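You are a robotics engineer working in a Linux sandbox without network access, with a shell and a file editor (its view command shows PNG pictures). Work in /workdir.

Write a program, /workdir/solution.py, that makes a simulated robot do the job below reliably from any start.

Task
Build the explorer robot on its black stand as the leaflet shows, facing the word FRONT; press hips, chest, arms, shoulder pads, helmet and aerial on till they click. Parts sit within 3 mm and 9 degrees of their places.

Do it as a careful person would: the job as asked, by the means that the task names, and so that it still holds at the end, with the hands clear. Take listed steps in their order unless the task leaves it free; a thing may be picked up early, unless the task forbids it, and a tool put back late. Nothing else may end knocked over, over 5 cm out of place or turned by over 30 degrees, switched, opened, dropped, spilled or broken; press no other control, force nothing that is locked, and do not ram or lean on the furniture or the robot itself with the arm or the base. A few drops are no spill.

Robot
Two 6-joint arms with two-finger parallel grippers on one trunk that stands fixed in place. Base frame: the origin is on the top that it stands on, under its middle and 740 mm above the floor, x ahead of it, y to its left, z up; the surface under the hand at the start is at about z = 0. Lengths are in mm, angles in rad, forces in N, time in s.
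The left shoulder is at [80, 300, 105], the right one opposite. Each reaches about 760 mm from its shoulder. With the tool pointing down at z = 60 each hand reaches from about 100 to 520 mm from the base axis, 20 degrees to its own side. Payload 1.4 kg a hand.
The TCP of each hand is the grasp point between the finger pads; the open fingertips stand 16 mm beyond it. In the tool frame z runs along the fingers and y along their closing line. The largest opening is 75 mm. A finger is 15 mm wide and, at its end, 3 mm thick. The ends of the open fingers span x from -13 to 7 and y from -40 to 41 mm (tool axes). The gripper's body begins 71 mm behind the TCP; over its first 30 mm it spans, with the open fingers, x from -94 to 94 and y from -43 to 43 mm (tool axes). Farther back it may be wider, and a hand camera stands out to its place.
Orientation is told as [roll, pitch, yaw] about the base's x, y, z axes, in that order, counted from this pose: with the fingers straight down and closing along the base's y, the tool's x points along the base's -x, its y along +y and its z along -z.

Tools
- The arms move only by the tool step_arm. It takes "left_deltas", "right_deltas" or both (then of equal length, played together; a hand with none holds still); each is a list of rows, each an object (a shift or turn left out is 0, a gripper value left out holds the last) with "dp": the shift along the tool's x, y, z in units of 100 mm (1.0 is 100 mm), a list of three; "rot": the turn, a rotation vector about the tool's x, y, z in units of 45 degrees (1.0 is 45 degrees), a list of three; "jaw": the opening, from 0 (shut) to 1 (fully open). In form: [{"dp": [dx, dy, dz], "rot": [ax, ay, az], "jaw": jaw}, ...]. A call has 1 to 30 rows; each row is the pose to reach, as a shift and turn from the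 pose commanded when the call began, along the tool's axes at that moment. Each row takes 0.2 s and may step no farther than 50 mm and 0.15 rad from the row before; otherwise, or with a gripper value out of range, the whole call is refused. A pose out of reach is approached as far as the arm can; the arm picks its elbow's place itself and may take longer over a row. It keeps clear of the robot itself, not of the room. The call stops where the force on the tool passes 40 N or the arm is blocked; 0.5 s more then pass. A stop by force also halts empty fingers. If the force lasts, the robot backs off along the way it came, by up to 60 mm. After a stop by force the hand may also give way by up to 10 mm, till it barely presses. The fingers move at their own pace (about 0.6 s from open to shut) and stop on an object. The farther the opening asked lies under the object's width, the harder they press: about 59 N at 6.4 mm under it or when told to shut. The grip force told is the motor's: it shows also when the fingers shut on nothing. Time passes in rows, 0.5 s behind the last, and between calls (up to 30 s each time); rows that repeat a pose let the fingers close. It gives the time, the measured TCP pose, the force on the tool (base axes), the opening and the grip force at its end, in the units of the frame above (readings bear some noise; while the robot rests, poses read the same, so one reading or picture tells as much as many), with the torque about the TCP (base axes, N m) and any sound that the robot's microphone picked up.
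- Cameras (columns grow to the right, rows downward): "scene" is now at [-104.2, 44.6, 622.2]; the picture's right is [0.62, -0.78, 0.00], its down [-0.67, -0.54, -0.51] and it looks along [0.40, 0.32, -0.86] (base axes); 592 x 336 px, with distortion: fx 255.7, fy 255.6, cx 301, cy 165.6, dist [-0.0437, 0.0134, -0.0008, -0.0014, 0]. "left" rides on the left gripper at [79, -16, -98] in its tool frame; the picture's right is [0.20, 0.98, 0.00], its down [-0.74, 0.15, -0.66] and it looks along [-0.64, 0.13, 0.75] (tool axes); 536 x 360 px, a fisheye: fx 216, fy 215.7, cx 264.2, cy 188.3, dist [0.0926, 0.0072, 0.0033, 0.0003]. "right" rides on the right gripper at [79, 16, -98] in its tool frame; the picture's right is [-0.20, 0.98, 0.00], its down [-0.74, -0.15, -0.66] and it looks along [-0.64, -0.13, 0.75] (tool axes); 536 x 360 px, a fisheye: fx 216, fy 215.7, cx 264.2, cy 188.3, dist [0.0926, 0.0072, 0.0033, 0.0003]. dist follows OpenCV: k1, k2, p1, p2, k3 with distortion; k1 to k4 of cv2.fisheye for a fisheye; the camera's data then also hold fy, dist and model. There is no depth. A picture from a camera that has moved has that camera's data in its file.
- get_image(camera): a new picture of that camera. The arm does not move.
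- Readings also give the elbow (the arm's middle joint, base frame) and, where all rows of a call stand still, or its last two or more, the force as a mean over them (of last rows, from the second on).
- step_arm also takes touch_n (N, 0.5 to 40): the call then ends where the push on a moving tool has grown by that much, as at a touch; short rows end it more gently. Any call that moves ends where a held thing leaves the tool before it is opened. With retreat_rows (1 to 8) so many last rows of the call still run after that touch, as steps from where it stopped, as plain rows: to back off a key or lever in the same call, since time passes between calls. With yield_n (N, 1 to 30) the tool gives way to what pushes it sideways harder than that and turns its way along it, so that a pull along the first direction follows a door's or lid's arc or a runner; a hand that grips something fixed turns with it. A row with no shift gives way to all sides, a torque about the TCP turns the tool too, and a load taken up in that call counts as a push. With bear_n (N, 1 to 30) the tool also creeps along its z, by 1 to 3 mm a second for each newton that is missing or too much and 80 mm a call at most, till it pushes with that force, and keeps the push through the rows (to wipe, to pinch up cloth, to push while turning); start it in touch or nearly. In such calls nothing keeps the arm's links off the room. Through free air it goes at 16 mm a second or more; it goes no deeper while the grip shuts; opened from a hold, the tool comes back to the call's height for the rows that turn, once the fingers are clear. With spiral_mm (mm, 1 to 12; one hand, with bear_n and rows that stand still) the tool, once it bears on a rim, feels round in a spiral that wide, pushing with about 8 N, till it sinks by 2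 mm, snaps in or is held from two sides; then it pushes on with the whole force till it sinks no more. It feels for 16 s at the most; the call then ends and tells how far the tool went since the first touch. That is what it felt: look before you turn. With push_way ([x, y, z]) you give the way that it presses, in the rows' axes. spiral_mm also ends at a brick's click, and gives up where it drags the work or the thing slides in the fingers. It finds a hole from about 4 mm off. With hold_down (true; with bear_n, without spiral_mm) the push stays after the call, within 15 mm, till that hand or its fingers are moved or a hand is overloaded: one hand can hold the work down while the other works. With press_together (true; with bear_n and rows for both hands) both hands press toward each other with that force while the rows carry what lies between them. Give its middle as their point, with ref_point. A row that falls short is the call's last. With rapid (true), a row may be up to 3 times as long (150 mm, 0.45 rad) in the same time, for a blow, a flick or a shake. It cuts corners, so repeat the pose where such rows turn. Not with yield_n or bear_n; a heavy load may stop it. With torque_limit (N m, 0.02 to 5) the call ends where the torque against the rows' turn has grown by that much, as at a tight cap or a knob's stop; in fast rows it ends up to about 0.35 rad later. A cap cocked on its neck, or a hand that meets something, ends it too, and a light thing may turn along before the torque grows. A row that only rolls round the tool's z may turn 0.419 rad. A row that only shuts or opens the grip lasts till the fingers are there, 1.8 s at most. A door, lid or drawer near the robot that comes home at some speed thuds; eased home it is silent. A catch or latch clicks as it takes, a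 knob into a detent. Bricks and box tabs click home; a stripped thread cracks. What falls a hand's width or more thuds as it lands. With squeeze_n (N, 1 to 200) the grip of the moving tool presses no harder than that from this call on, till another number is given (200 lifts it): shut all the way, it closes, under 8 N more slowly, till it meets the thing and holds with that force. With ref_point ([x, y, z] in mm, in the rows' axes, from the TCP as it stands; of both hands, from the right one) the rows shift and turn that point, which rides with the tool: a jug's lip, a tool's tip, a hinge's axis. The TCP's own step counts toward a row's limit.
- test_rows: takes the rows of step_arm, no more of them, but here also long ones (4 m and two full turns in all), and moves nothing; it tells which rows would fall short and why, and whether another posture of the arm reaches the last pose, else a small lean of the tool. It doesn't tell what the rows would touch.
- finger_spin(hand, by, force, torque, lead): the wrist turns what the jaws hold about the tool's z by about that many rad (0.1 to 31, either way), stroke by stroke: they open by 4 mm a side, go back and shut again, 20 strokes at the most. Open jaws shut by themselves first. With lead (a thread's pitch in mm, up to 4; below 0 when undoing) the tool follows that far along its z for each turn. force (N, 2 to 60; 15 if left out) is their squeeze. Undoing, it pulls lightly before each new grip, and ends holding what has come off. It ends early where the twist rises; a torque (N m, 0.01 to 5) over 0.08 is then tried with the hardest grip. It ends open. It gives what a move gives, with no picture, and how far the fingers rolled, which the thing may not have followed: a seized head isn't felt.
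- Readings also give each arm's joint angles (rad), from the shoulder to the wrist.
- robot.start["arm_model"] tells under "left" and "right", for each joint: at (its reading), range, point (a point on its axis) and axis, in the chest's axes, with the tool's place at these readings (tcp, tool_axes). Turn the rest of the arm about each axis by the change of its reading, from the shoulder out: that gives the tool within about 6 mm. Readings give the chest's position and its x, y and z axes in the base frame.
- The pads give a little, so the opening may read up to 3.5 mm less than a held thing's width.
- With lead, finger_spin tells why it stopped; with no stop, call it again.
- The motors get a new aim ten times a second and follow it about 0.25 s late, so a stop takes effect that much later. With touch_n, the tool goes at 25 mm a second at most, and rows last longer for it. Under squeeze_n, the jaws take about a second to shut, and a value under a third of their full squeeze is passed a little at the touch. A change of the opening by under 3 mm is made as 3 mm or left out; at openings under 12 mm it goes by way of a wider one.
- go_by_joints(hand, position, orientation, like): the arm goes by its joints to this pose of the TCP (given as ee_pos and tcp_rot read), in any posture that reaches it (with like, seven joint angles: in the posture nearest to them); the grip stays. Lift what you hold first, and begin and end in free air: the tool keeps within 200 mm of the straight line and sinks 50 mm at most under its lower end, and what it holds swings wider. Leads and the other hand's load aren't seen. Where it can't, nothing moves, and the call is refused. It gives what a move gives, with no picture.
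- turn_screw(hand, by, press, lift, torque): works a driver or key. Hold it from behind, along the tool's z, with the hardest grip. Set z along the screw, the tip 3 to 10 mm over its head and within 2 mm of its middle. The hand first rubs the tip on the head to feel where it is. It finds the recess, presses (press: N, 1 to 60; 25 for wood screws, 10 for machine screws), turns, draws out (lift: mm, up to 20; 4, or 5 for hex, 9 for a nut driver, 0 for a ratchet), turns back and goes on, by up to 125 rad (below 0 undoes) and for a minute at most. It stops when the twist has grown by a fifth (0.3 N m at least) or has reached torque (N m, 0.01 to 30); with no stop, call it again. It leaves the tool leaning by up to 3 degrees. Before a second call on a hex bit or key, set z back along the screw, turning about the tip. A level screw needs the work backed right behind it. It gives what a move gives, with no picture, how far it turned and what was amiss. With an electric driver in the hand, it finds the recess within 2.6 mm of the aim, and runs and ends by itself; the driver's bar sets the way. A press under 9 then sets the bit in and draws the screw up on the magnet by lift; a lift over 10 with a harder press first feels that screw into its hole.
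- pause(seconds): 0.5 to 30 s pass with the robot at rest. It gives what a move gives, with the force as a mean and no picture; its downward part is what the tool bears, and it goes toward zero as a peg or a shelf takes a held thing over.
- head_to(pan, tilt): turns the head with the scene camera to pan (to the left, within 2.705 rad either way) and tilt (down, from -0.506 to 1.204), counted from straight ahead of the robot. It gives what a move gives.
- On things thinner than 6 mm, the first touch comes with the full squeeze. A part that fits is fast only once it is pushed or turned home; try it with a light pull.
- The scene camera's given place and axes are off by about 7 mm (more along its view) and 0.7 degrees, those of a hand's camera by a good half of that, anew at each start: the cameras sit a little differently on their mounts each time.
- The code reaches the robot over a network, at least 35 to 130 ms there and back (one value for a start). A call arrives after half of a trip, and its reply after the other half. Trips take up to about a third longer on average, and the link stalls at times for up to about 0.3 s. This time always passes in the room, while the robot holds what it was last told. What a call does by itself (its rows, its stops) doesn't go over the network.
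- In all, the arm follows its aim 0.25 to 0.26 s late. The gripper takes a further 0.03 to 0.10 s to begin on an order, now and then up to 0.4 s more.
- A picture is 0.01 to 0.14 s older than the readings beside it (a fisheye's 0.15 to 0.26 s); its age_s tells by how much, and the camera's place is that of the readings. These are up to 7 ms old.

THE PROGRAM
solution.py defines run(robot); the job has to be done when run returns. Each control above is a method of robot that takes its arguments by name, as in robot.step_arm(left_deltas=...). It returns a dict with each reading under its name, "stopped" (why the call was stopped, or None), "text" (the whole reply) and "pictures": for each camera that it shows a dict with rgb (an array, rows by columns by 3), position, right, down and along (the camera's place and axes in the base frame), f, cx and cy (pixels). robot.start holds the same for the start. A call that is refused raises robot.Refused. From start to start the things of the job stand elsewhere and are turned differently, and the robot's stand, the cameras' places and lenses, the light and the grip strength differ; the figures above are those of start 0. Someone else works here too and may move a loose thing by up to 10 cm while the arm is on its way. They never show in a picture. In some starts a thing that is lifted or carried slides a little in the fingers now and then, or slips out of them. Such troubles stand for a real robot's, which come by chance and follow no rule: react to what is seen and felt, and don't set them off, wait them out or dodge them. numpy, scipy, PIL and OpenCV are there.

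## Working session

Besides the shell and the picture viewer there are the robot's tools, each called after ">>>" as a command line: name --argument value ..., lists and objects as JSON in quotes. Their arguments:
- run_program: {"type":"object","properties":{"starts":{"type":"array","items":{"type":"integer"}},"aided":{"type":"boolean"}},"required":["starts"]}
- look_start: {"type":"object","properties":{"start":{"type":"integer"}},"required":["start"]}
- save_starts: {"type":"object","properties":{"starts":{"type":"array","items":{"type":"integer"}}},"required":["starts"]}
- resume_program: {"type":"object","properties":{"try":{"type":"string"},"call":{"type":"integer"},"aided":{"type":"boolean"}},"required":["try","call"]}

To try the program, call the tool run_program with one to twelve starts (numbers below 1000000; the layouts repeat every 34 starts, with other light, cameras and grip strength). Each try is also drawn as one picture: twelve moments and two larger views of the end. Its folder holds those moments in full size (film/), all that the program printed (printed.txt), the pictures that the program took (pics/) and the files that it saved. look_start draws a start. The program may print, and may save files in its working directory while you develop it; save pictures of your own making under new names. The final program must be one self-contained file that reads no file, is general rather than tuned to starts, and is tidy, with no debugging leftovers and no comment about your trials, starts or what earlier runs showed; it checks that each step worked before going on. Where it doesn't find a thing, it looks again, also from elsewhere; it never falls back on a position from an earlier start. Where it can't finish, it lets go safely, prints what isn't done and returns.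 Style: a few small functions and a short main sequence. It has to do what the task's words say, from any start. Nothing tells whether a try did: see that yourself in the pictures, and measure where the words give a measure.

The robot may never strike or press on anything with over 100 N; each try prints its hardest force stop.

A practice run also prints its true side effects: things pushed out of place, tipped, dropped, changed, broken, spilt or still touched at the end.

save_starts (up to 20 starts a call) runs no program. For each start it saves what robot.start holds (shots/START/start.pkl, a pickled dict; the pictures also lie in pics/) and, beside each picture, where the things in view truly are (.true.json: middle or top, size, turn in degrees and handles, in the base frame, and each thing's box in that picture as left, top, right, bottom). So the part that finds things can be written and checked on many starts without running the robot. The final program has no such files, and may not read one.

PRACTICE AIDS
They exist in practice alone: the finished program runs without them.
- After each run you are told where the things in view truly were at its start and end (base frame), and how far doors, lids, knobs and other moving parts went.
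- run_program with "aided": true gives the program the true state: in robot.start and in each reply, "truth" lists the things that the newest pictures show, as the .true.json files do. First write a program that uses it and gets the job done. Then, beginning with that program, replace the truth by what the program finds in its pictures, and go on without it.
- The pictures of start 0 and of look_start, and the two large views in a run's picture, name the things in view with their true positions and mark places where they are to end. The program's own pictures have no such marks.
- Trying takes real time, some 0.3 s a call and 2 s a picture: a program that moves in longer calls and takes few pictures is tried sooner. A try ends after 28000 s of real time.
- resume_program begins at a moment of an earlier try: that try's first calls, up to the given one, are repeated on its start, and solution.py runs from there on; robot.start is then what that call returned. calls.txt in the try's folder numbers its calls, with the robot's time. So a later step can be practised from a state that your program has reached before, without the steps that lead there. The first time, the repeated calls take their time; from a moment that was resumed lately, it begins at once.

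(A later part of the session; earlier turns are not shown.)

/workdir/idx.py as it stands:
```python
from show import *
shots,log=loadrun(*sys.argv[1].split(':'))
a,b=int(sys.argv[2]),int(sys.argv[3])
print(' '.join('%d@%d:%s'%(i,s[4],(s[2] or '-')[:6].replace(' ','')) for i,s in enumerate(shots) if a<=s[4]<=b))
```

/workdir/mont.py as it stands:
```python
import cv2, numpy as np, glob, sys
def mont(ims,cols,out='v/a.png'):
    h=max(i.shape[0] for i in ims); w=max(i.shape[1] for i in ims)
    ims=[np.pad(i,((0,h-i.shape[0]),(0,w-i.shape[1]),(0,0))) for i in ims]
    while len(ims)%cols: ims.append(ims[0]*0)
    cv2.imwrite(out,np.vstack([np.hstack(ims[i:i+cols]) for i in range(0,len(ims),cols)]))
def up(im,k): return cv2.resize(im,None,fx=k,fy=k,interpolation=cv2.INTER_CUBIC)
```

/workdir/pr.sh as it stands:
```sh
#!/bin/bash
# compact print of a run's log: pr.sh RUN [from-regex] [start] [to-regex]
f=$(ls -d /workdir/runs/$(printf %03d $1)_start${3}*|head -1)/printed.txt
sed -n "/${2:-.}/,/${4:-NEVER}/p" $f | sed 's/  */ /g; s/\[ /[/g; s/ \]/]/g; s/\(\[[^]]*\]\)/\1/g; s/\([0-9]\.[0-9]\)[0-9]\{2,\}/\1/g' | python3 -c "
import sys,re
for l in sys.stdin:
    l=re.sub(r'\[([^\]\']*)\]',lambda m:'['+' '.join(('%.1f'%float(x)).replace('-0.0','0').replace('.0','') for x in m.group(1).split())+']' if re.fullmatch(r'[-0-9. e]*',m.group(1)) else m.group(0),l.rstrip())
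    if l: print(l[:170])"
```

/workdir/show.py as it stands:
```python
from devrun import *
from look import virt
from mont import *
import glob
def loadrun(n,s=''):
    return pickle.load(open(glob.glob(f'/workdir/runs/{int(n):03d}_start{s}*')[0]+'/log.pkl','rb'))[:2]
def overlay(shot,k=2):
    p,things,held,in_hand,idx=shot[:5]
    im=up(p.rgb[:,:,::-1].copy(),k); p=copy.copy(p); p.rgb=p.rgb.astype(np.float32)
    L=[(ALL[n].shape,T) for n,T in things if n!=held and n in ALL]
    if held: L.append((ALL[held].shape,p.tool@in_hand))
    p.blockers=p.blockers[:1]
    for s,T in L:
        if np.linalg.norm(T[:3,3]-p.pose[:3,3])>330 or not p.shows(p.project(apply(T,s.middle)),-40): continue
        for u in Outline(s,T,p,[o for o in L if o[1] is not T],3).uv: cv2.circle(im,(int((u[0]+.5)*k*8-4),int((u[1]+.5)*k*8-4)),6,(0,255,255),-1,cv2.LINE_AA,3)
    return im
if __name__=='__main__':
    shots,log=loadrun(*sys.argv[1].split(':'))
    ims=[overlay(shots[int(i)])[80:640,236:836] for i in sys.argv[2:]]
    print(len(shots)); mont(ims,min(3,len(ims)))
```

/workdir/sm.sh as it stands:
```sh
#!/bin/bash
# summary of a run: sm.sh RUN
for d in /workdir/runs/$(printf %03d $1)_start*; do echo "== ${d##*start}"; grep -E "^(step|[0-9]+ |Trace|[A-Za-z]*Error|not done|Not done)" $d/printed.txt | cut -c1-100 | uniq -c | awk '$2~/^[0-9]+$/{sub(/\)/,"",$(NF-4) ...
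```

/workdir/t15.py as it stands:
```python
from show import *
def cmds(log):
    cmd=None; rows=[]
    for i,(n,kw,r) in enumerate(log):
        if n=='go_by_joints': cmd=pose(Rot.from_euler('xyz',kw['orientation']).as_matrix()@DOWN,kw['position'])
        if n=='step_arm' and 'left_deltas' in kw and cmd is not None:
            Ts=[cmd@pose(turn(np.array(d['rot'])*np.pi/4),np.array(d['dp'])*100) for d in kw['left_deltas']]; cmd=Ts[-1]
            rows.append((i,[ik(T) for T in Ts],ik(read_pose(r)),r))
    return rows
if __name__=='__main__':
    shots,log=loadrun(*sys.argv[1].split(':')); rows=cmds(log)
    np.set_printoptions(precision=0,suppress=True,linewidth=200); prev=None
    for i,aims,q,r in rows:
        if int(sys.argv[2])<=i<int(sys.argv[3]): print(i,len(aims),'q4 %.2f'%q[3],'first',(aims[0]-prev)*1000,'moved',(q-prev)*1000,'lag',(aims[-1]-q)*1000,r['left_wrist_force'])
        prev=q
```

>>> run_program --starts '[0,5,9,10,11,12]' --aided true

```text
start 0: the program ran to its end; ended at 1907 s after 893 calls; force stops 0; side effects: none; picture: runs/040_start0/film.png
truly, at the start (base frame, mm): purple boot middle [432.0, 398.0, 8.0], turned -150.0 degrees; white shin middle [371.0, 360.0, 22.0], turned -132.0 degrees; grey thigh middle [486.0, 357.0, 18.0], turned 178.0 degrees; purple boot middle [256.0, 282.0, 8.0], turned -158.0 degrees; white shin middle [322.0, 179.0, 22.0], turned -136.0 degrees; grey thigh middle [411.0, 103.0, 18.0], turned -113.0 degrees; black waist middle [532.0, 445.0, 8.0], turned -150.0 degrees; blue air tank middle [335.0, 97.0, 23.0], turned -137.0 degrees; blue air tank middle [266.0, 46.0, 23.0], turned -163.0 degrees; grey backpack middle [200.0, 112.0, 11.0], turned -136.0 degrees; flag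 middle [236.0, -78.0, 47.0], turned -135.0 degrees; yellow lantern middle [202.0, -21.0, 33.0], turned -135.0 degrees; white hip block middle [426.0, 515.0, 25.0], turned -114.0 degrees; purple chest middle [637.0, 381.0, 29.0], turned -147.0 degrees; white arm middle [512.0, 569.0, 38.0], turned -129.0 degrees; white arm middle [96.0, 132.0, 38.0], turned -163.0 degrees
truly, at the end (base frame, mm): purple boot middle [440.0, 268.0, 24.0], turned -133.0 degrees; white shin middle [416.0, 234.0, 54.0], turned -134.0 degrees; grey thigh middle [416.0, 233.0, 94.0], turned 136.0 degrees; purple boot middle [411.0, 239.0, 24.0], turned -134.0 degrees; white shin middle [445.0, 264.0, 54.0], turned -133.0 degrees; grey thigh middle [446.0, 263.0, 94.0], turned -133.0 degrees; black waist middle [432.0, 248.0, 140.0], turned -134.0 degrees; blue air tank middle [335.0, 97.0, 23.0], turned -137.0 degrees; blue air tank middle [266.0, 46.0, 23.0], turned -163.0 degrees; grey backpack middle [200.0, 112.0, 11.0], turned -136.0 degrees; flag middle [236.0, -78.0, 47.0], turned -135.0 degrees; yellow lantern middle [202.0, -21.0, 33.0], turned -135.0 degrees; white hip block middle [430.0, 250.0, 137.0], turned -134.0 degrees; purple chest middle [439.0, 240.0, 177.0], turned -135.0 degrees; white arm middle [451.0, 298.0, 154.0], turned -134.0 degrees; white arm middle [381.0, 229.0, 155.0], turned -135.0 degrees
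01]
  press 42 [  1.93  -0.84 -12.02] [-3.3 -4.5 31.4] 6 2 rot [-1.57 -2.17  0.55]
  mounted 0.45 [-0.17  0.13 -2.11 -0.04 -0.02 -0.75]
step 13: the shoulder pad is not home
found 23 missing [] []
  plan 28.830143 w 28 lean 52.64
  seen shoulder pad 0.41 [-0.48 -0.41 -0.16  0.28 -0.28  0.94]
  gripped -1.0 share 0.52 in hand [-1.35  0.14 -0.88  0.08  0.7   0.45]
  down [-1.73 -0.48  1.37] [-0.7  1.4  0.4] rot [0.12 0.19 0.28]
  press 42 [  0.68  -0.79 -11.42] [-4.9 -3.8 30.6] 6 2 rot [-1.6  -1.7   0.62]
  mounted 0.48 [-0.11  0.25  1.02 -0.12  0.01  0.96]
step 13: the shoulder pad is not home
found 23 missing [] []
step 13: the shoulder pad cannot be brought to its place
found 23 missing [] []
step 13: the shoulder pad cannot be brought to its place
found 23 missing [] []
step 13: the shoulder pad cannot be brought to its place
found 23 missing [] []
step 13: the shoulder pad cannot be brought to its place
not mounted: shoulder pad, backpack, tank, tank, helmet, aerial, flag, lantern

start 5: the program ran to its end; ended at 1687 s after 729 calls; force stops 0; side effects: fig tank a is still touched; picture: runs/040_start5/film.png
truly, at the start (base frame, mm): purple boot middle [471.0, 430.0, 8.0], turned -176.0 degrees; white shin middle [384.0, 393.0, 22.0], turned -97.0 degrees; grey thigh middle [507.0, 349.0, 18.0], turned -123.0 degrees; purple boot middle [277.0, 309.0, 8.0], turned -113.0 degrees; white shin middle [324.0, 172.0, 22.0], turned -126.0 degrees; grey thigh middle [336.0, 111.0, 18.0], turned -137.0 degrees; black waist middle [553.0, 474.0, 8.0], turned -139.0 degrees; blue air tank middle [283.0, 131.0, 23.0], turned -105.0 degrees; blue air tank middle [298.0, 76.0, 23.0], turned -162.0 degrees; grey backpack middle [229.0, 95.0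, 11.0], turned -101.0 degrees; flag middle [236.0, -78.0, 47.0], turned -135.0 degrees; yellow lantern middle [202.0, -21.0, 33.0], turned -135.0 degrees; white hip block middle [485.0, 531.0, 25.0], turned -100.0 degrees; purple chest middle [644.0, 394.0, 29.0], turned -130.0 degrees; white arm middle [617.0, 527.0, 38.0], turned -115.0 degrees; white arm middle [138.0, 35.0, 38.0], turned -149.0 degrees
truly, at the end (base frame, mm): purple boot middle [411.0, 240.0, 24.0], turned -132.0 degrees; white shin middle [416.0, 235.0, 54.0], turned -132.0 degrees; grey thigh middle [417.0, 234.0, 94.0], turned -132.0 degrees; purple boot middle [439.0, 272.0, 24.0], turned -133.0 degrees; white shin middle [444.0, 267.0, 54.0], turned -133.0 degrees; grey thigh middle [445.0, 266.0, 94.0], turned -132.0 degrees; black waist middle [431.0, 250.0, 142.0], turned -133.0 degrees; blue air tank middle [459.0, 201.0, 434.0], turned -54.0 degrees; blue air tank middle [467.0, 241.0, 191.0], turned -77.0 degrees; grey backpack middle [454.0, 228.0, 173.0], turned -134.0 degrees; flag middle [236.0, -78.0, 47.0], turned -135.0 degrees; yellow lantern middle [202.0, -21.0, 33.0], turned -135.0 degrees; white hip block middle [429.0, 251.0, 139.0], turned -133.0 degrees; purple chest middle [439.0, 242.0, 179.0], turned -134.0 degrees; white arm middle [449.0, 301.0, 155.0], turned -133.0 degrees; white arm middle [381.0, 228.0, 155.0], turned -131.0 degrees
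 0.03  0.05 -1.09] at [ -4.78   1.58 -10.26] rot [-2.36  0.16  0.57]
  down [-1.1  -1.83  9.56] [ 1.2 -0.2  0.5] rot [-0.09  0.42  0.25]
  mounted 0.09 [-0.19  0.41  0.42 -0.23 -0.1   1.85]
15 tank (call 706) wall 1553 cpu 351
  plan 1.1058393 w 16 lean 32.0
  seen tank 0.26 [ 0.02  0.34  0.   -0.    0.    6.65]
  gripped -1.6 share 0.28 in hand [ 0.5   0.14 -0.71 -2.99  0.01 -4.99]
  S 0.31 0.05 [-0.03 -0.02  0.09] at [-0.72 -2.73 17.99] rot [-0.37 -0.06  0.38]
  S 0.22 0.04 [ 0.    0.01 -0.03] at [ 0.78 -3.35  4.26] rot [-0.18  0.03  0.18]
step 16: the backpack is not where it was
step 16: there is no place for the tank
step 16: there is no place for the tank
step 16: there is no place for the tank
step 16: there is no place for the tank
step 16: there is no place for the tank
step 16: there is no place for the tank
step 16: there is no place for the tank
step 16: there is no place for the tank
step 16: there is no place for the tank
not mounted: tank, helmet, aerial, flag, lantern

start 9: the program ran to its end; ended at 1826 s after 805 calls; force stops 0; side effects: none; picture: runs/040_start9/film.png
truly, at the start (base frame, mm): purple boot middle [328.0, 375.0, 8.0], turned -150.0 degrees; white shin middle [533.0, 204.0, 22.0], turned -144.0 degrees; grey thigh middle [478.0, 352.0, 18.0], turned -120.0 degrees; purple boot middle [313.0, 193.0, 8.0], turned -114.0 degrees; white shin middle [281.0, 286.0, 22.0], turned -155.0 degrees; grey thigh middle [380.0, 89.0, 18.0], turned -129.0 degrees; black waist middle [529.0, 475.0, 8.0], turned -165.0 degrees; blue air tank middle [290.0, 91.0, 23.0], turned -111.0 degrees; blue air tank middle [298.0, 47.0, 23.0], turned -165.0 degrees; grey backpack middle [259.0, 132.0, 11.0], turned -162.0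 degrees; flag middle [236.0, -78.0, 47.0], turned -135.0 degrees; yellow lantern middle [202.0, -21.0, 33.0], turned -135.0 degrees; white hip block middle [376.0, 460.0, 25.0], turned -171.0 degrees; purple chest middle [645.0, 343.0, 29.0], turned -149.0 degrees; white arm middle [448.0, 500.0, 38.0], turned -133.0 degrees; white arm middle [122.0, 101.0, 38.0], turned -157.0 degrees
truly, at the end (base frame, mm): purple boot middle [410.0, 238.0, 24.0], turned -135.0 degrees; white shin middle [415.0, 233.0, 54.0], turned -135.0 degrees; purple boot middle [441.0, 268.0, 24.0], turned -135.0 degrees; white shin middle [445.0, 263.0, 54.0], turned -135.0 degrees; grey thigh middle [446.0, 262.0, 94.0], turned -135.0 degrees; blue air tank middle [440.0, 213.0, 189.0], turned -105.0 degrees; blue air tank middle [468.0, 237.0, 189.0], turned -165.0 degrees; grey backpack middle [454.0, 225.0, 171.0], turned -139.0 degrees; flag middle [236.0, -78.0, 47.0], turned -135.0 degrees; yellow lantern middle [202.0, -21.0, 33.0], turned -135.0 degrees; white hip block middle [430.0, 249.0, 137.0], turned -135.0 degrees; purple chest middle [439.0, 239.0, 177.0], turned -135.0 degrees; white arm middle [451.0, 298.0, 154.0], turned -135.0 degrees; white arm middle [381.0, 228.0, 154.0], turned -136.0 degrees; orange shoulder pad middle [404.0, 220.0, 199.0], turned 45.0 degrees; orange shoulder pad middle [459.0, 275.0, 199.0], turned -135.0 degrees
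.24 -2.38  0.07]
  down [0.8  0.33 1.09] [1.6 0.  1.9] rot [ 0.22 -0.2  -0.05]
  press 26 [ 3.31 -3.65 -6.54] [ 2.6 -0.6 19.4] 8 1 rot [-1.01 -0.89  0.15]
  mounted 0.39 [-0.   -0.05 -0.14 -0.02 -0.04  0.49]
17 aerial (call 550) wall 1287 cpu 287
step 18: the aerial cannot be brought to its place
found 23 missing [] []
step 18: the aerial cannot be brought to its place
found 23 missing [] []
step 18: the aerial cannot be brought to its place
found 23 missing [] []
step 18: the aerial cannot be brought to its place
found 23 missing [] []
step 18: the aerial cannot be brought to its place
found 23 missing [] []
step 18: the aerial cannot be brought to its place
found 23 missing [] []
step 18: the aerial cannot be brought to its place
found 23 missing [] []
step 18: the aerial cannot be brought to its place
found 23 missing [] []
step 18: the aerial cannot be brought to its place
found 23 missing [] []
step 18: the aerial cannot be brought to its place
not mounted: aerial, flag, lantern

start 10: the program ran to its end; ended at 1405 s after 628 calls; force stops 0; side effects: none; picture: runs/040_start10/film.png
truly, at the start (base frame, mm): purple boot middle [463.0, 385.0, 8.0], turned -104.0 degrees; white shin middle [558.0, 214.0, 22.0], turned -97.0 degrees; grey thigh middle [545.0, 279.0, 18.0], turned -134.0 degrees; purple boot middle [226.0, 237.0, 8.0], turned -130.0 degrees; white shin middle [361.0, 167.0, 22.0], turned -129.0 degrees; grey thigh middle [408.0, 135.0, 18.0], turned -137.0 degrees; black waist middle [519.0, 322.0, 8.0], turned -152.0 degrees; blue air tank middle [387.0, 39.0, 23.0], turned -118.0 degrees; blue air tank middle [323.0, 84.0, 23.0], turned -155.0 degrees; grey backpack middle [248.0, 100.0, 11.0], turned -148.0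 degrees; flag middle [236.0, -78.0, 47.0], turned -135.0 degrees; yellow lantern middle [202.0, -21.0, 33.0], turned -135.0 degrees; white hip block middle [377.0, 434.0, 25.0], turned -153.0 degrees; purple chest middle [632.0, 370.0, 29.0], turned -119.0 degrees; white arm middle [613.0, 484.0, 38.0], turned -145.0 degrees; white arm middle [102.0, 107.0, 38.0], turned -140.0 degrees
truly, at the end (base frame, mm): purple boot middle [440.0, 268.0, 24.0], turned -135.0 degrees; white shin middle [415.0, 234.0, 54.0], turned -135.0 degrees; grey thigh middle [416.0, 233.0, 94.0], turned -137.0 degrees; purple boot middle [411.0, 238.0, 24.0], turned -135.0 degrees; white shin middle [445.0, 263.0, 54.0], turned -135.0 degrees; grey thigh middle [446.0, 262.0, 94.0], turned -135.0 degrees; black waist middle [431.0, 247.0, 140.0], turned -136.0 degrees; blue air tank middle [308.0, 420.0, 23.0], turned 32.0 degrees; blue air tank middle [465.0, 237.0, 189.0], turned -165.0 degrees; grey backpack middle [453.0, 224.0, 171.0], turned -131.0 degrees; flag middle [236.0, -78.0, 47.0], turned -135.0 degrees; yellow lantern middle [202.0, -21.0, 33.0], turned -135.0 degrees; white hip block middle [430.0, 249.0, 137.0], turned -136.0 degrees; purple chest middle [439.0, 239.0, 177.0], turned -136.0 degrees; white arm middle [451.0, 297.0, 154.0], turned -134.0 degrees; white arm middle [380.0, 228.0, 154.0], turned -134.0 degrees
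  0.25 -0.09]
  S 0.27 0.06 [-0.   -0.    0.13] at [ 1.23  1.12 -1.84] rot [-0.53  0.33  0.13]
  engaged [-1.41  3.59 -6.73] [ -1.49   3.03 -15.31] [-0.2 -0.2 -0.6]
  S 0.24 0.15 [0.   0.   0.36] at [-0.85 -1.02 -9.04] rot [-2.46 -1.31 -0.04]
  down [-0.01 -1.58 -0.24] [2.2 0.1 0.8] rot [-0.65 -0.05 -0.12]
  mounted 0.39 [-0.13 -0.18 -0.96  0.11 -0.08 -0.24]
15 tank (call 609) wall 1312 cpu 286
  plan 1.0662427 w 16 lean 32.0
  seen tank 0.31 [-0.13 -0.05 -0.    0.   -0.   -2.88]
  gripped -1.2 share 0.26 in hand [-1.66 -0.01 -0.19  6.15 -0.48  9.53]
  S 0.32 0.15 [-0.02 -0.08  0.86] at [ 1.07 -0.27 21.03] rot [-0.09  0.28 -0.01]
  S 0.29 0.03 [-0.01  0.01  0.07] at [ 2.54 -3.37  4.51] rot [-0.55 -0.18 -0.36]
step 16: the backpack is not where it was
step 16: no free way
step 16: no free way
step 16: no free way
step 16: no free way
step 16: no free way
step 16: no free way
step 16: no free way
step 16: no free way
step 16: no free way
not mounted: tank, helmet, aerial, flag, lantern

start 11: the program ran to its end; ended at 1253 s after 583 calls; force stops 0; side effects: none; picture: runs/040_start11/film.png
truly, at the start (base frame, mm): purple boot middle [497.0, 439.0, 8.0], turned -153.0 degrees; white shin middle [394.0, 355.0, 22.0], turned -138.0 degrees; grey thigh middle [546.0, 275.0, 18.0], turned -130.0 degrees; purple boot middle [259.0, 311.0, 8.0], turned -138.0 degrees; white shin middle [344.0, 148.0, 22.0], turned -154.0 degrees; grey thigh middle [302.0, 111.0, 18.0], turned -103.0 degrees; black waist middle [480.0, 375.0, 8.0], turned -148.0 degrees; blue air tank middle [257.0, 79.0, 23.0], turned -102.0 degrees; blue air tank middle [365.0, 60.0, 23.0], turned -115.0 degrees; grey backpack middle [241.0, 147.0, 11.0], turned -125.0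 degrees; flag middle [236.0, -78.0, 47.0], turned -135.0 degrees; yellow lantern middle [202.0, -21.0, 33.0], turned -135.0 degrees; white hip block middle [546.0, 501.0, 25.0], turned -154.0 degrees; purple chest middle [705.0, 256.0, 29.0], turned -171.0 degrees; white arm middle [647.0, 372.0, 38.0], turned -165.0 degrees; white arm middle [112.0, 66.0, 38.0], turned -125.0 degrees
truly, at the end (base frame, mm): purple boot middle [441.0, 268.0, 24.0], turned -136.0 degrees; white shin middle [415.0, 234.0, 54.0], turned -135.0 degrees; grey thigh middle [416.0, 233.0, 94.0], turned -135.0 degrees; purple boot middle [411.0, 238.0, 24.0], turned -135.0 degrees; white shin middle [445.0, 263.0, 54.0], turned -135.0 degrees; grey thigh middle [446.0, 263.0, 94.0], turned -135.0 degrees; black waist middle [431.0, 248.0, 140.0], turned -135.0 degrees; blue air tank middle [441.0, 212.0, 190.0], turned -87.0 degrees; blue air tank middle [466.0, 238.0, 190.0], turned -122.0 degrees; grey backpack middle [453.0, 225.0, 172.0], turned -135.0 degrees; flag middle [430.0, 308.0, 164.0], turned -138.0 degrees; yellow lantern middle [359.0, 238.0, 149.0], turned -73.0 degrees; white hip block middle [430.0, 249.0, 137.0], turned -135.0 degrees; purple chest middle [439.0, 239.0, 178.0], turned -135.0 degrees; white arm middle [451.0, 297.0, 154.0], turned -135.0 degrees; white arm middle [381.0, 228.0, 154.0], turned -135.0 degrees
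] at [ 2.8  -2.71  4.33] rot [-0.69 -0.45  0.05]
  engaged [ 1.09 -0.39 -7.64] [  1.79  -0.26 -17.2 ] [-1.8 -0.2  0.7]
  S 0.14 0.33 [ 0.02 -0.21 -0.04] at [  1.04  -1.02 -17.41] rot [-3.15 -2.76  0.03]
  down [ 0.14 -1.25  2.31] [ 2.8 -0.3  1.4] rot [-0.39 -0.25  0.14]
  mounted 0.15 [ 0.01 -0.02 -1.37  0.14  0.12 -0.52]
19 lantern (call 564) wall 1129 cpu 198
  plan -0.35322198 w 22 lean 28.41
  seen lantern 0.31 [ -0.14   0.02   0.1   -0.24  -0.42 -17.13]
  gripped -1.5 share 0.4 in hand [-0.2  -1.57  0.99  0.77  0.16 -2.06]
  S 0.39 0.33 [-0.28  0.11 -0.9 ] at [ 3.86  2.68 19.25] rot [-0.19 -0.45 -0.28]
  S 0.33 0.32 [ 0.02 -0.    0.05] at [ 2.31 -0.74  5.64] rot [-0.36 -0.18 -0.14]
  engaged [ 0.28 -0.39 -8.79] [  0.65  -1.01 -15.02] [-2.3 -0.2  2.8]
  S 0.35 0.31 [-0.06  0.03  0.01] at [  0.45  -0.91 -15.05] rot [-4.24 -2.21  0.07]
  down [ 0.71 -0.07  1.1 ] [ 1.2 -0.4  0.8] rot [-0.54 -0.13 -0.  ]
  mounted 0.48 [-0.05 -0.06  0.28 -0.01 -0.04  0.01]
the explorer robot is built

start 12: the program ran to its end; ended at 2678 s after 1080 calls; force stops 0; side effects: none; picture: runs/040_start12/film.png
truly, at the start (base frame, mm): purple boot middle [295.0, 413.0, 8.0], turned -121.0 degrees; white shin middle [506.0, 337.0, 22.0], turned -103.0 degrees; grey thigh middle [571.0, 258.0, 18.0], turned -163.0 degrees; purple boot middle [280.0, 203.0, 8.0], turned -103.0 degrees; white shin middle [311.0, 270.0, 22.0], turned -121.0 degrees; grey thigh middle [331.0, 118.0, 18.0], turned -148.0 degrees; black waist middle [464.0, 412.0, 8.0], turned -168.0 degrees; blue air tank middle [351.0, 59.0, 23.0], turned -161.0 degrees; blue air tank middle [271.0, 17.0, 23.0], turned -115.0 degrees; grey backpack middle [249.0, 123.0, 11.0], turned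 -126.0 degrees; flag middle [236.0, -78.0, 47.0], turned -135.0 degrees; yellow lantern middle [202.0, -21.0, 33.0], turned -135.0 degrees; white hip block middle [410.0, 530.0, 25.0], turned -121.0 degrees; purple chest middle [680.0, 358.0, 29.0], turned -144.0 degrees; white arm middle [607.0, 548.0, 38.0], turned -112.0 degrees; white arm middle [147.0, 100.0, 38.0], turned -124.0 degrees
truly, at the end (base frame, mm): purple boot middle [410.0, 238.0, 24.0], turned -135.0 degrees; white shin middle [445.0, 263.0, 54.0], turned -135.0 degrees; grey thigh middle [417.0, 233.0, 94.0], turned 134.0 degrees; purple boot middle [441.0, 268.0, 24.0], turned -135.0 degrees; white shin middle [415.0, 234.0, 54.0], turned -135.0 degrees; grey thigh middle [446.0, 262.0, 94.0], turned -135.0 degrees; black waist middle [431.0, 247.0, 140.0], turned -135.0 degrees; blue air tank middle [351.0, 59.0, 23.0], turned -161.0 degrees; blue air tank middle [271.0, 17.0, 23.0], turned -115.0 degrees; grey backpack middle [249.0, 123.0, 11.0], turned -126.0 degrees; flag middle [236.0, -78.0, 47.0], turned -135.0 degrees; yellow lantern middle [202.0, -21.0, 33.0], turned -135.0 degrees; white hip block middle [430.0, 249.0, 137.0], turned -136.0 degrees; purple chest middle [439.0, 239.0, 177.0], turned -136.0 degrees; white arm middle [452.0, 297.0, 154.0], turned -135.0 degrees; white arm middle [381.0, 229.0, 155.0], turned -136.0 degrees
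[-3.8 -4.2 29.3] 5 1 rot [-1.66 -2.52  0.61]
  mounted 0.4 [-0.14  0.03 -0.37 -0.   -0.01  0.22]
step 13: the shoulder pad is not home
found 23 missing [] []
  plan 27.71269 w 28 lean 48.39
  seen shoulder pad 0.29 [ 0.49 -0.57 -0.28 -0.09  0.17 -0.92]
  gripped -1.0 share 0.39 in hand [-1.54  0.16  1.26 -0.45  1.94 -0.46]
  down [-0.58 -0.11  1.17] [ 1.4 -0.2  0.9] rot [ 0.54 -0.16  0.12]
  press 42 [  1.41  -1.76 -13.98] [-0.7 -4.2 29.6] 5 1 rot [-1.09 -1.67 -0.14]
  mounted 0.39 [ 0.09  0.    1.35 -0.06  0.    0.36]
step 13: the shoulder pad is not home
found 23 missing [] [('helmet', 426.0, 864.0, [-0.0, -0.0, -1.0])]
  plan 9.0675955 w 32 lean 52.04
  other rest 0.03 0.04 [-0. -0.  1.]
  seen helmet 0.03 [-4.73  4.18  0.02  0.01  0.22  6.29]
step 13: the grip on the helmet is wrong
found 23 missing [] [('helmet', 795.0, 522.0, [0.0, -0.0, 1.0])]
step 13: the shoulder pad cannot be brought to its place
not mounted: shoulder pad, backpack, tank, tank, helmet, aerial, flag, lantern
```

```bash
cd /workdir; ./sm.sh 40; for s in 0 5 9 10 11 12; do echo "== $s"; grep -E "press" runs/040_start$s/printed.txt | sed 's/  */ /g; s/\[ /[/g' | awk '{printf "%s/%s/s%s,p%s  ", $2,$8,$9,$10}'; echo; done
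```

```text
== 0
0:26 
    step 1: the boot or a part near it is not where it was
1:75 2:93 3:111 4:129 5:146 6:163 7:253 
    step 8: the helmet or a part near it is not where it was
8:353 9:386 10:413 11:449 12:475 
    step 13: the shoulder pad is not home x3

    step 13: stopped in row 2 (left hand): the arm was blocked; the commanded pose is now the measured o

    step 13: the shoulder pad is not home x2

    step 13: the shoulder pad cannot be brought to its place x4

== 10
0:26 1:44 2:74 3:92 4:111 5:128 
    step 6: the thigh or a part near it is not where it was
6:178 7:290 8:308 9:341 
    step 10: there is no way to grip the right arm
10:413 11:456 12:485 
    step 13: no free way
13:566 14:590 15:609 
    step 16: the backpack is not where it was

    step 16: no free way x9

== 11
0:26 1:44 2:62 3:80 4:98 5:116 6:133 7:213 8:231 
    step 9: a pose was out of reach
9:295 10:332 11:374 12:400 13:440 14:459 15:478 16:497 17:522 18:546 19:564 
== 12
0:26 1:45 2:63 3:81 4:100 
    step 5: the thigh or a part near it is not where it was
5:149 6:166 
    step 7: the helmet is out of reach

    step 7: the grip on the hips is wrong x3

    step 7: a pose was out of reach
7:336 8:354 9:376 
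    step 10: stopped in row 3 (left hand): the arm was blocked; the commanded pose is now the measured o

    step 10: the helmet is out of reach

    step 10: the helmet is not where it was

    step 10: stopped in row 3 (left hand): the held thing left the tool; the commanded pose is now the m
10:598 11:635 12:661 
    step 13: the shoulder pad or a part near it is not where it was

    step 13: the shoulder pad is not home x2

    step 13: the shoulder pad cannot be brought to its place

    step 13: the shoulder pad is not home x4

    step 13: the grip on the helmet is wrong

    step 13: the shoulder pad cannot be brought to its place

== 5
0:26 1:45 2:63 3:81 4:99 5:116 6:133 7:154 8:171 9:203 
    step 10: stopped in row 9 (left hand): the arm was blocked; the commanded pose is now the measured o

    step 10: the helmet is not where it was
10:389 11:434 12:460 
    step 13: a pose was out of reach
13:532 
    step 14: the backpack is not home
14:582 
    step 15: the backpack is not where it was
15:706 
    step 16: the backpack is not where it was

    step 16: there is no place for the tank x9

== 9
0:26 1:45 2:63 3:81 4:100 5:117 6:134 
    step 7: the chest has shifted in the hand

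    step 7: the hips or a part near it is not where it was
7:272 8:291 9:331 10:358 11:400 12:427 13:469 14:488 15:507 16:526 17:550 
    step 18: the aerial cannot be brought to its place x10

== 0
38/27.8]/s1,p0  38/29.1]/s2,p0  26/7.8/s19.1],p3  14/10.7]/s4,p1  24/17.7]/s6,p2  42/30.5]/s6,p2  42/30.8]/s6,p2  42/30.6]/s6,p2  42/31.4]/s6,p2  42/30.6]/s6,p2  
== 5
38/30./s],p1  38/31.1]/s2,p0  24/18.6]/s3,p0  24/19.5]/s4,p0  24/18.3]/s5,p0  22/18./s],p6  
== 9
38/26.6]/s1,p0  38/28.7]/s2,p0  29/20.1]/s3,p0  29/20./s],p4  26/19.7]/s6,p1  24/19.8]/s7,p1  26/19.4]/s8,p1  
== 10
38/28.3]/s1,p0  38/27.3]/s2,p0  26/19.2]/s3,p0  29/19.9]/s4,p1  29/22.4]/s5,p1  24/18.3]/s6,p1  
== 11
38/28.8]/s1,p0  38/29.1]/s2,p0  24/16.6]/s3,p0  26/19.7]/s4,p0  24/19.6]/s5,p0  24/18.9]/s6,p0  26/-0.8/s19.6],p7  22/17./s],p8  
== 12
38/27.2]/s1,p0  38/28.6]/s2,p0  29/21.3]/s3,p0  14/10.8]/s4,p1  24/18.7]/s5,p1  42/30.6]/s5,p1  42/-2.3/s29.9],p5  42/30.8]/s5,p1  42/-5./s31.4],p5  42/29.3]/s5,p1  42/29.6]/s5,p1  
```

```bash
cd /workdir; ./pr.sh 40 "^11 " 0 "step 13" | head -40; ./pr.sh 40 "^11 " 12 "step 13" | head -40; cat snd.py
```

```text
11 shoulder pad (call 449) wall 1025 cpu 269
 plan 9.1 w 28 lean 36.0
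 seen shoulder pad 0.28 [0.3 -0.2 0 0 0 0.2]
 gripped -1.0 share 0.42 in hand [-1.6 0.1 1.2 -1.1 -0.1 -1.2]
 S 0.39 0.35 [-0.1 0.3 -0.4] at [2.5 0 19.6] rot [-0.2 -0.4 -0.4]
 S 0.38 0.3 [-0.1 0.1 0.1] at [3.4 -1.8 3.3] rot [-0.5 -0.5 -0.4]
 engaged [-0.3 0.8 -2.5] [0.4 0.8 -9.4] [-1.1 -1.1 2]
 S 0.35 0.29 [-0.1 0 -0.2] at [-0.3 -0.2 -9.3] rot [-2.7 -1.1 -0.1]
 down [-0.7 -0.9 1.1] [0.5 -1 1.5] rot [-0.2 0.5 0.3]
 press 24 [7.8 0.7 -7.4] [8.5 5.2 17.7] 6 2 rot [0.2 -1.7 -0.1]
 mounted 0.54 [0 0 -0.2 0 0 -1.1]
12 shoulder pad (call 475) wall 1085 cpu 275
 plan 1.6 w 20 lean 28.0
 seen shoulder pad 0.25 [0.2 -0.1 0 0 0 0.1]
 gripped -1.4 share 0.33 in hand [0 0.2 0 -0.2 -0.1 -0.5]
 seen shoulder pad 0.26 [-0.1 -0.3 0 0 0 -0.8]
 plan 6.2 w 28 lean 40.0
 seen shoulder pad 0.45 [0.8 -0.5 0 0 0 0.3]
 gripped -1.0 share 0.27 in hand [-0.5 0.1 2.2 0.1 0.2 -0.5]
 S 0.43 0.32 [0.1 -0.1 0.3] at [2.9 1.1 16.8] rot [-0.4 -0.7 -0.3]
 S 0.42 0.35 [0.1 -0.1 0] at [3 -2 4] rot [-0.4 -0.4 -0.1]
 engaged [-1.1 0.6 -4.4] [-0.5 0.4 -9.2] [-0.6 0 -0.1]
 S 0.27 0.36 [0 0.1 0.1] at [-1.3 -0.5 -9.2] rot [-3.8 -0.3 0.2]
 down [-1.9 -0.7 0.9] [1.5 -1.1 1.8] rot [-0.3 0.8 0.1]
 press 42 [0.3 -1.9 -11.1] [-3.9 -5.2 30.5] 6 2 rot [-1.2 -1.1 0]
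 mounted 0.4 [-0.2 0.3 1.5 -0.1 0 0.1]
step 13: the shoulder pad is not home
11 shoulder pad (call 635) wall 1604 cpu 578
 plan 4.3 w 28 lean 36.0
 seen shoulder pad 0.21 [0.1 0.4 0 0 0 -0.3]
 gripped -1.0 share 0.3 in hand [-0.4 0.4 -0.1 -1.4 0 -2.5]
 S 0.35 0.28 [-0.2 -0.5 -1.5] at [1.4 -0.6 21.2] rot [-0.2 0.2 -0.3]
 S 0.36 0.28 [-0.1 -0.1 0] at [2.5 -2 3.1] rot [-0.7 -0.5 -0.4]
 engaged [-1.4 0.7 -2.6] [-0.5 0.4 -9.2] [-1.7 -0.6 0.4]
 S 0.33 0.26 [-0.1 -0.1 0] at [-1.3 -0.5 -8.5] rot [-3.2 -1.3 -0.1]
 down [-1.8 -1 1.6] [1.5 -0.2 1.7] rot [-0.2 0.6 0.4]
 press 24 [6.7 0.1 -8] [9 6.4 18.7] 5 1 rot [-0.1 -1.9 -0.4]
 mounted 0.47 [0.1 0.1 0.2 0 0 -2.7]
12 shoulder pad (call 661) wall 1651 cpu 590
 plan 5.6 w 28 lean 4.0
 gone? shoulder pad 1022.88
 other rest -0.01 0 None
 seen shoulder pad -0.01 [7.9 10.5 0 0 0 3.9]
step 13: the shoulder pad or a part near it is not where it was
from t15 import *
import re
# sounds by step: snd.py RUN starts
for s in sys.argv[2:]:
    shots,log=loadrun(sys.argv[1],s)
    steps=[(int(m.group(2)),int(m.group(1))) for m in re.finditer(r'^(\d+) .*\(call (\d+)\)',open('/workdir/runs/%03d_start%s/printed.txt'%(int(sys.argv[1]),s)).read(),re.M)]
    base=steps[0][0] if steps[0][1] else 0
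    print(s,' | '.join('%d/%d %s %d'%(max([k for c,k in steps if c<=i+base] or [0]),i,r['heard'],r.get('left_wrist_force',[0,0,0])[2]) for i,(n,kw,r) in enumerate(log) if r.get('heard')))
```

```bash
cd /workdir; python3 snd.py 40 0 5 9 10 11 12; cat > t60.py <<'E'
from show import *
import re
for s in sys.argv[2:]:
    shots,log=loadrun(sys.argv[1],s)
    for i,(n,kw,r) in enumerate(log):
        h=r.get('heard') or ''
        if 'pop' in h or h.count('snap')>1:
            print(s,i,h)
            for k in range(i-4,i+4):
                r=log[k][2]; print('    ',k,log[k][0][:4],len(log[k][1].get('left_deltas',[])),r.get('left_wrist_force'),r.get('left_ft_torque'),r.get('left_width'),r.get('heard') or '')
E
python3 t60.py 40 0 12 | head -60
```

```text
0 6/247 snap 27 | 8/380 snap 29 | 9/407 snap 19 | 10/441 pop 1 | 10/443 snap 10 | 10/445 pop 0 | 10/446 snap 0 | 11/469 snap 17
5 6/148 snap 30 | 8/197 snap 31 | 9/383 snap 18 | 10/428 snap 19 | 11/454 snap 18 | 12/526 snap 18 | 13/547 pop, pop 10 | 13/548 snap 1
9 6/266 snap 26 | 8/325 snap 28 | 9/352 snap 20 | 10/394 snap, pop 20 | 10/397 snap 0 | 11/421 snap 19 | 12/463 snap 19 | 16/544 snap 19
10 6/284 snap 28 | 8/335 snap 27 | 9/407 snap 19 | 10/450 snap, pop 19 | 11/479 snap 22 | 12/560 snap 18
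11 6/207 snap 28 | 8/289 snap 29 | 9/326 snap 16 | 10/368 snap 19 | 11/394 snap 19 | 12/434 snap 18 | 16/516 snap 19 | 17/540 snap 17
12 6/330 snap 27 | 8/370 snap 28 | 9/592 snap 21 | 10/628 pop 5 | 10/629 snap 10 | 11/655 snap 18
0 441 pop
     437 get_ 0 None None None 
     438 step 20 [-2.1, 0.9, 1.2] [0.02, 0.01, 0.01] 17.1 
     439 step 10 [-1.6, 0.3, 1.8] [-0.02, -0.1, -0.04] 17.1 
     440 get_ 0 None None None 
     441 step 5 [1.5, -1.2, 1.5] [-0.03, 0.03, -0.01] 17.1 pop
     442 step 2 [-0.2, -3.2, 9.0] [0.03, -0.04, -0.04] 17.1 
     443 step 2 [1.9, -0.7, 10.7] [-0.21, 0.36, -0.14] 17.1 snap
     444 step 2 [0.5, 0.0, 7.4] [-0.26, 0.44, -0.11] 17.1 
0 445 pop
     441 step 5 [1.5, -1.2, 1.5] [-0.03, 0.03, -0.01] 17.1 pop
     442 step 2 [-0.2, -3.2, 9.0] [0.03, -0.04, -0.04] 17.1 
     443 step 2 [1.9, -0.7, 10.7] [-0.21, 0.36, -0.14] 17.1 snap
     444 step 2 [0.5, 0.0, 7.4] [-0.26, 0.44, -0.11] 17.1 
     445 step 2 [1.2, -1.3, 0.7] [-0.03, -0.01, -0.02] 17.1 pop
     446 step 2 [0.7, 0.7, -0.4] [-0.02, -0.02, -0.04] 26.1 snap
     447 step 7 [-1.6, 1.9, -1.8] [0.0, 0.0, -0.01] 26.1 
     448 get_ 0 None None None 
12 628 pop
     624 step 20 [-1.9, 1.6, 0.0] [0.01, -0.05, 0.05] 17.1 
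     625 step 10 [-1.9, -0.1, 1.6] [-0.02, -0.09, 0.06] 17.1 
     626 get_ 0 None None None 
     627 step 5 [1.3, 0.3, 0.3] [-0.15, 0.3, 0.02] 17.3 
     628 step 2 [-0.8, -1.1, 5.3] [-0.02, -0.01, -0.03] 17.1 pop
     629 step 2 [-1.3, -2.6, 10.8] [-0.1, 0.29, -0.11] 17.1 snap
     630 step 2 [-0.2, -1.5, 5.9] [-0.2, 0.31, -0.04] 17.1 
     631 step 2 [1.0, 0.2, 1.7] [-0.19, 0.29, 0.01] 17.1 
```

```bash
cd /workdir; for s in 0 12 9 10 11 5; do echo "== $s"; ./pr.sh 40 "^10 " $s "^11 " | grep -vE "seen|^1[01] " | tail -8; done;  ./pr.sh 40 "^13 " 5 "step 14"
```

```text
== 0
 S 0.28 0.33 [0.1 0.1 1] at [1.6 -1 19.7] rot [-0.5 -3.5 -0.4]
 SLID 0.25 0.34 [-1 -1.7 0.2 -1.1 1.2 0]
 S 0.34 0.39 [0 0.1 0.1] at [2.8 -2.6 3.5] rot [-0.9 -5.6 -0.1]
 engaged [-1.1 0.5 -3.5] [-1.4 -0.1 -8.5] [-1.6 0.3 1.8]
 S 0.32 0.29 [0 0 -0.1] at [-1.7 -0.7 -8] rot [-4.7 -4.6 0.2]
 down [-0.8 -0.9 1] [1.5 -1.2 1.5] rot [0.2 -0.1 0.3]
 press 14 [-1.9 -1.6 -2] [1.9 -0.7 10.7] 4 1 rot [0.2 -0.3 0.6]
 mounted 0.28 [0.5 0.1 1.9 -0.4 -0.4 1.3]
== 12
 SLID 0.2 0.26 [-2.2 -2.7 0.6 -2.2 2.3 0]
 S 0.26 0.3 [0 0.1 0.6] at [0.7 -0.3 21.4] rot [-0.2 -6.7 -0.1]
 S 0.24 0.33 [0 0 0.2] at [0.4 -3.5 3.6] rot [-0.5 -4.3 0.1]
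 engaged [-2.4 -0.7 -4] [-2.7 -1.2 -9.6] [-1.9 -0.1 1.6]
 S 0.25 0.3 [0 0.1 0.4] at [-2.1 -1.2 -9] rot [-3.6 -4.7 0.3]
 down [0.6 -1.3 2.1] [1.3 0.3 0.3] rot [0.3 0.1 -0.2]
 press 14 [-1.3 -2.9 -1.7] [-1.3 -2.6 10.8] 4 1 rot [0.2 -0.2 0.5]
 mounted 0.28 [0 0 1.5 -0.1 -0.3 0.5]
== 9
 gripped -0.7 share 0.27 in hand [0.9 0.4 1.2 -0.4 0.1 -0.3]
 S 0.26 0.3 [0.1 -0.3 0.5] at [0.7 -2.6 20.1] rot [-0.8 -3.8 0.1]
 S 0.27 0.4 [-0.1 0 -0.3] at [0.7 -3.3 5.5] rot [-0.4 -3.8 0]
 engaged [-1.2 -0.3 -4.7] [-1.1 -0.7 -8.3] [-1.4 0.1 2]
 S 0.27 0.3 [0 0 0.4] at [-0.7 -0.9 -8] rot [-3.7 -4.7 0.1]
 down [0.5 -0.2 0.5] [1 -0.8 0.9] rot [-0.1 -0.4 -0.1]
 press 29 [1 -4 -8.6] [-3.7 -5.9 20] 4 1 rot [-1.1 -1 0.2]
 mounted 0.38 [-0.4 -0.1 -0.2 0.1 0.1 -0.7]
== 10
 gripped -0.8 share 0.2 in hand [-0.7 0.5 1.5 0.6 0.1 0.8]
 S 0.28 0.31 [0.1 0.1 -0.1] at [2.3 0.7 19] rot [-0.5 -3.6 -0.2]
 S 0.27 0.31 [0 0.1 0.3] at [2.4 -3 3.7] rot [-0.7 -3.7 -0.4]
 engaged [-1 -0.9 -3.9] [-1 -1 -8.2] [-0.5 0.4 2.1]
 S 0.32 0.3 [0 0.1 0.4] at [-1.3 -1.5 -8] rot [-3.8 -3.4 0]
 down [-1.2 -1.5 0.5] [0.4 -0.6 1.3] rot [-0.2 -0.1 0.3]
 press 29 [-1.6 -4.4 -8.7] [-3.4 -5 19.9] 4 1 rot [-1.1 -0.6 0.5]
 mounted 0.38 [-0.4 0 0.1 0.1 0.1 1.6]
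== 11
 gripped -1.0 share 0.18 in hand [-2.5 0.7 3.9 -0.5 -0.4 -0.3]
 S 0.25 0.33 [0 0.1 0.6] at [1.1 -5.5 18.5] rot [-0.9 -3.7 -0.1]
 S 0.25 0.35 [-0.1 0.1 0.1] at [0.8 -3.3 4.3] rot [-0.7 -3.8 0.3]
 engaged [-2.5 -1.3 -5.4] [-2.6 -1.6 -9.9] [-2.3 -0.8 2]
 S 0.28 0.37 [0 0.1 0.3] at [-2.4 -1.6 -9.7] rot [-4.6 -3.8 0.6]
 down [-1.6 -1.4 0.3] [1.4 -0.9 1.4] rot [-0.1 0.4 0.4]
 press 26 [-2.1 -3.5 -4.7] [-3.3 -4.7 19.7] 4 0 rot [-0.5 0.1 0.8]
 mounted 0.41 [-0.5 -0.1 0.6 0.1 0.1 -0.1]
== 5
 S 0.26 0.35 [0 0.1 0] at [0.7 -2.2 4] rot [-0.5 -3.8 0.1]
 engaged [-0.7 -0.9 0.9] [-1.1 -0.7 0.8] [-3.4 -1.3 5]
 S 0.27 0.39 [0.1 -0.1 0.6] at [2.5 -0.9 5.2] rot [-0.2 -3.4 -0.5]
 engaged [1.4 0.9 -4.6] [0.9 0.5 -4.8] [-2.4 -1.9 3.8]
 S 0.26 0.32 [0.1 0 0.3] at [0.8 -0.3 -5.2] rot [-4.1 -2.5 -0.5]
 down [0.8 -0.6 1.1] [1.1 -1.4 1.7] rot [0.1 -0.4 -0.3]
 press 24 [0.8 -1.9 -1.6] [-6.8 -5.3 19.5] 4 0 rot [0.7 -0.6 0.4]
 mounted 0.39 [-0.9 -0.1 0.3 0.2 0.1 2.5]
13 backpack (call 532) wall 1210 cpu 300
 plan 5.5 w 59 lean 28.0
 seen backpack 0.28 [-0.1 0 0 0 0 -0.2]
 gripped -0.9 share 0.39 in hand [-1.5 0.1 1.4 0 0.4 0]
 S 0.33 0.28 [0 0.6 -0.6] at [0.4 -0.3 18.6] rot [-0.2 0.1 0.2]
 S 0.38 0.24 [-0.1 -0.1 -0.3] at [2.1 -1.8 4.5] rot [-0.2 0 0.1]
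 engaged [0.1 1.2 -7.1] [-0.1 0.8 -11.7] [-1 -0.7 1.3]
 SLID 0.16 0.27 [-3 3.5 4.7 13.7 12.6 -0.5]
 S 0.27 0.21 [0.3 -0.2 0.1] at [0 -4.5 -7.2] rot [-20.9 -1.4 -0.1]
 down [0.3 -18.6 14.9] [-1.6 1.7 10.9] rot [-2.7 1.3 1.6]
 mounted 0.0 [0 0 -12 0 0 0]
step 14: the backpack is not home
```

```bash
cd /workdir; python3 snd.py 33 0 1 3 5; cat exp.py | head -40; python3 - <<'E'
from show import *
shots,log=loadrun(40,10)
for i in range(440,470):
    r=log[i][2]
    if log[i][0]=='get_image': print(i,[(t['name'].split()[-1],t['centre'],t.get('tilt')) for t in r['truth'] if t['name'] in('white hip block','purple chest','white arm') and t['centre'][2]>100])
    elif i<456: print(i,r['left_wrist_force'],r['left_ft_torque'],r.get('heard'))
print(r.keys()); print([t for t in log[454][2].get('truth',[]) if 'hip' in t['name']])
E
python3 idx.py 40:5 535 560
```

```text
0 6/208 snap 22 | 8/463 snap 21 | 9/493 snap, pop 19 | 9/494 snap 0 | 10/538 snap 27 | 10/539 pop 1 | 11/572 snap 19 | 12/603 snap 17 | 16/709 snap 18
1 6/232 snap 16 | 8/352 snap 23 | 9/499 snap 18 | 10/548 snap 21 | 11/598 snap 17 | 12/742 snap 12 | 14/899 thud 0
3 6/311 snap 22 | 8/387 snap 23 | 9/435 snap 17 | 10/530 snap 20 | 11/559 snap 21 | 12/767 snap 20 | 16/961 snap 16 | 17/1076 snap 15
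5 6/222 snap 20 | 8/411 snap 19 | 9/526 snap 20 | 10/715 snap 24 | 11/746 snap 16 | 12/850 snap 17 | 16/968 snap 17 | 17/1019 thud -1
from devrun import *
def tell(job,tag,names=('hip','arm')):
    r=job.arm.reply; log=job.arm.robot.log; heard=' '.join(x[2].get('heard') or '' for x in log[CUR.get('told',0):]).split(); CUR['told']=len(log)
    F=np.array(r['left_wrist_force'])@rz(np.radians(-135)); Tq=np.array(r['left_ft_torque'])@rz(np.radians(-135))
    print(tag,'F',np.round(F,0),'T%.2f,%.2f'%tuple(Tq[:2]),'z%.1f'%r['left_ee_pos'][2],' '.join(heard).upper(),' '.join('%s[%d %d]t%d'%(t['name'].split()[-1][0],*t['foot_top_z'],t['tilt']) for t in r.get('truth',[]) if any(k in t['name'] for k in names) and t['foot_top_z'][0]>50))
def begin(robot,run,step,call,opening):
    job=resume(robot,run,step,call); arm=job.arm; arm.snaps=arm.pops=0; arm.shunned=[]; arm.read(robot.start); arm.opening=opening; arm.take_over(); arm.snaps=arm.pops=0
    return job,arm
FX=rz(np.radians(-135))@X
FY=np.cross(Z,FX)
def wrench(arm,base,point,F,M):
    R=arm.cal.trunk()[:3,:3]
    arm.send([base+jac(arm.q,point).T@np.r_[F@R,M@R]/STIFFNESS]*2)
440 [-0.5, 0.4, 2.1] [0.02, -0.07, 0.01] None
441 [('block', [430.0, 249.0, 137.0], 0), ('chest', [439.0, 239.0, 178.0], 0), ('arm', [451.0, 297.0, 154.0], 0), ('arm', [378.0, 228.0, 172.0], 5)]
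442 [0.4, -0.6, 1.3] [0.03, 0.02, -0.01] None
443 [-1.2, -2.8, 8.0] [0.14, 0.04, -0.08] None
444 [-1.3, -3.6, 13.1] [0.19, 0.02, -0.07] None
445 [-2.3, -3.2, 11.0] [0.19, -0.08, -0.05] None
446 [-3.4, -4.9, 15.0] [0.25, -0.08, -0.04] None
447 [-3.7, -5.8, 18.5] [0.23, -0.12, -0.1] None
448 [-4.4, -6.6, 17.8] [0.25, -0.16, -0.11] None
449 [-4.7, -4.6, 20.2] [0.29, -0.24, -0.05] None
450 [-3.4, -5.0, 19.9] [0.34, -0.33, -0.03] snap, pop
451 [-4.2, -3.1, 5.2] [-0.14, 0.17, 0.0] None
452 [-0.7, 0.2, 0.7] [0.01, 0.01, -0.03] None
453 [0.3, 0.0, 0.3] [-0.03, -0.06, 0.02] None
454 [-2.0, 0.8, -1.2] [-0.03, 0.01, -0.03] None
455 [('block', [430.0, 249.0, 137.0], 0), ('chest', [439.0, 240.0, 177.0], 0), ('arm', [451.0, 298.0, 154.0], 0), ('arm', [381.0, 227.0, 154.0], 0)]
458 [('block', [430.0, 249.0, 137.0], 0), ('chest', [439.0, 240.0, 177.0], 0), ('arm', [451.0, 298.0, 154.0], 0), ('arm', [381.0, 227.0, 154.0], 0)]
461 [('block', [430.0, 249.0, 137.0], 0), ('chest', [439.0, 240.0, 177.0], 0), ('arm', [451.0, 298.0, 154.0], 0), ('arm', [381.0, 227.0, 154.0], 0)]
465 [('block', [430.0, 249.0, 137.0], 0), ('chest', [439.0, 240.0, 177.0], 0), ('arm', [451.0, 298.0, 154.0], 0), ('arm', [381.0, 227.0, 154.0], 0)]
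467 [('block', [430.0, 249.0, 137.0], 0), ('chest', [439.0, 240.0, 177.0], 0), ('arm', [451.0, 298.0, 154.0], 0), ('arm', [381.0, 227.0, 154.0], 0)]
dict_keys(['stopped', 'text', 't', 'left_ee_pos', 'left_tcp_rot', 'left_wrist_force', 'left_mean force', 'left_ft_torque', 'left_width', 'left_gripper_force', 'left_joint angles', 'left_elbow', 'right_ee_pos', 'right_tcp_rot', 'right_wrist_force', 'right_mean force', 'right_ft_torque', 'right_width', 'right_gripper_force', 'right_joint angles', 'right_elbow', "left joints allow a turn about the tool's z of", 'chest position', 'chest axes', 'head pan, tilt', 'truth'])
[{'name': 'white hip block', 'centre': [430.0, 249.0, 137.0], 'size': [68.0, 32.0, 50.0], 'yaw': -135.0, 'tilt': 0, 'foot_top_z': [112.0, 162.0]}]
162@535:- 163@538:- 164@542:backpa 165@544:backpa 166@547:backpa 167@551:- 168@555:- 169@557:- 170@559:-
```

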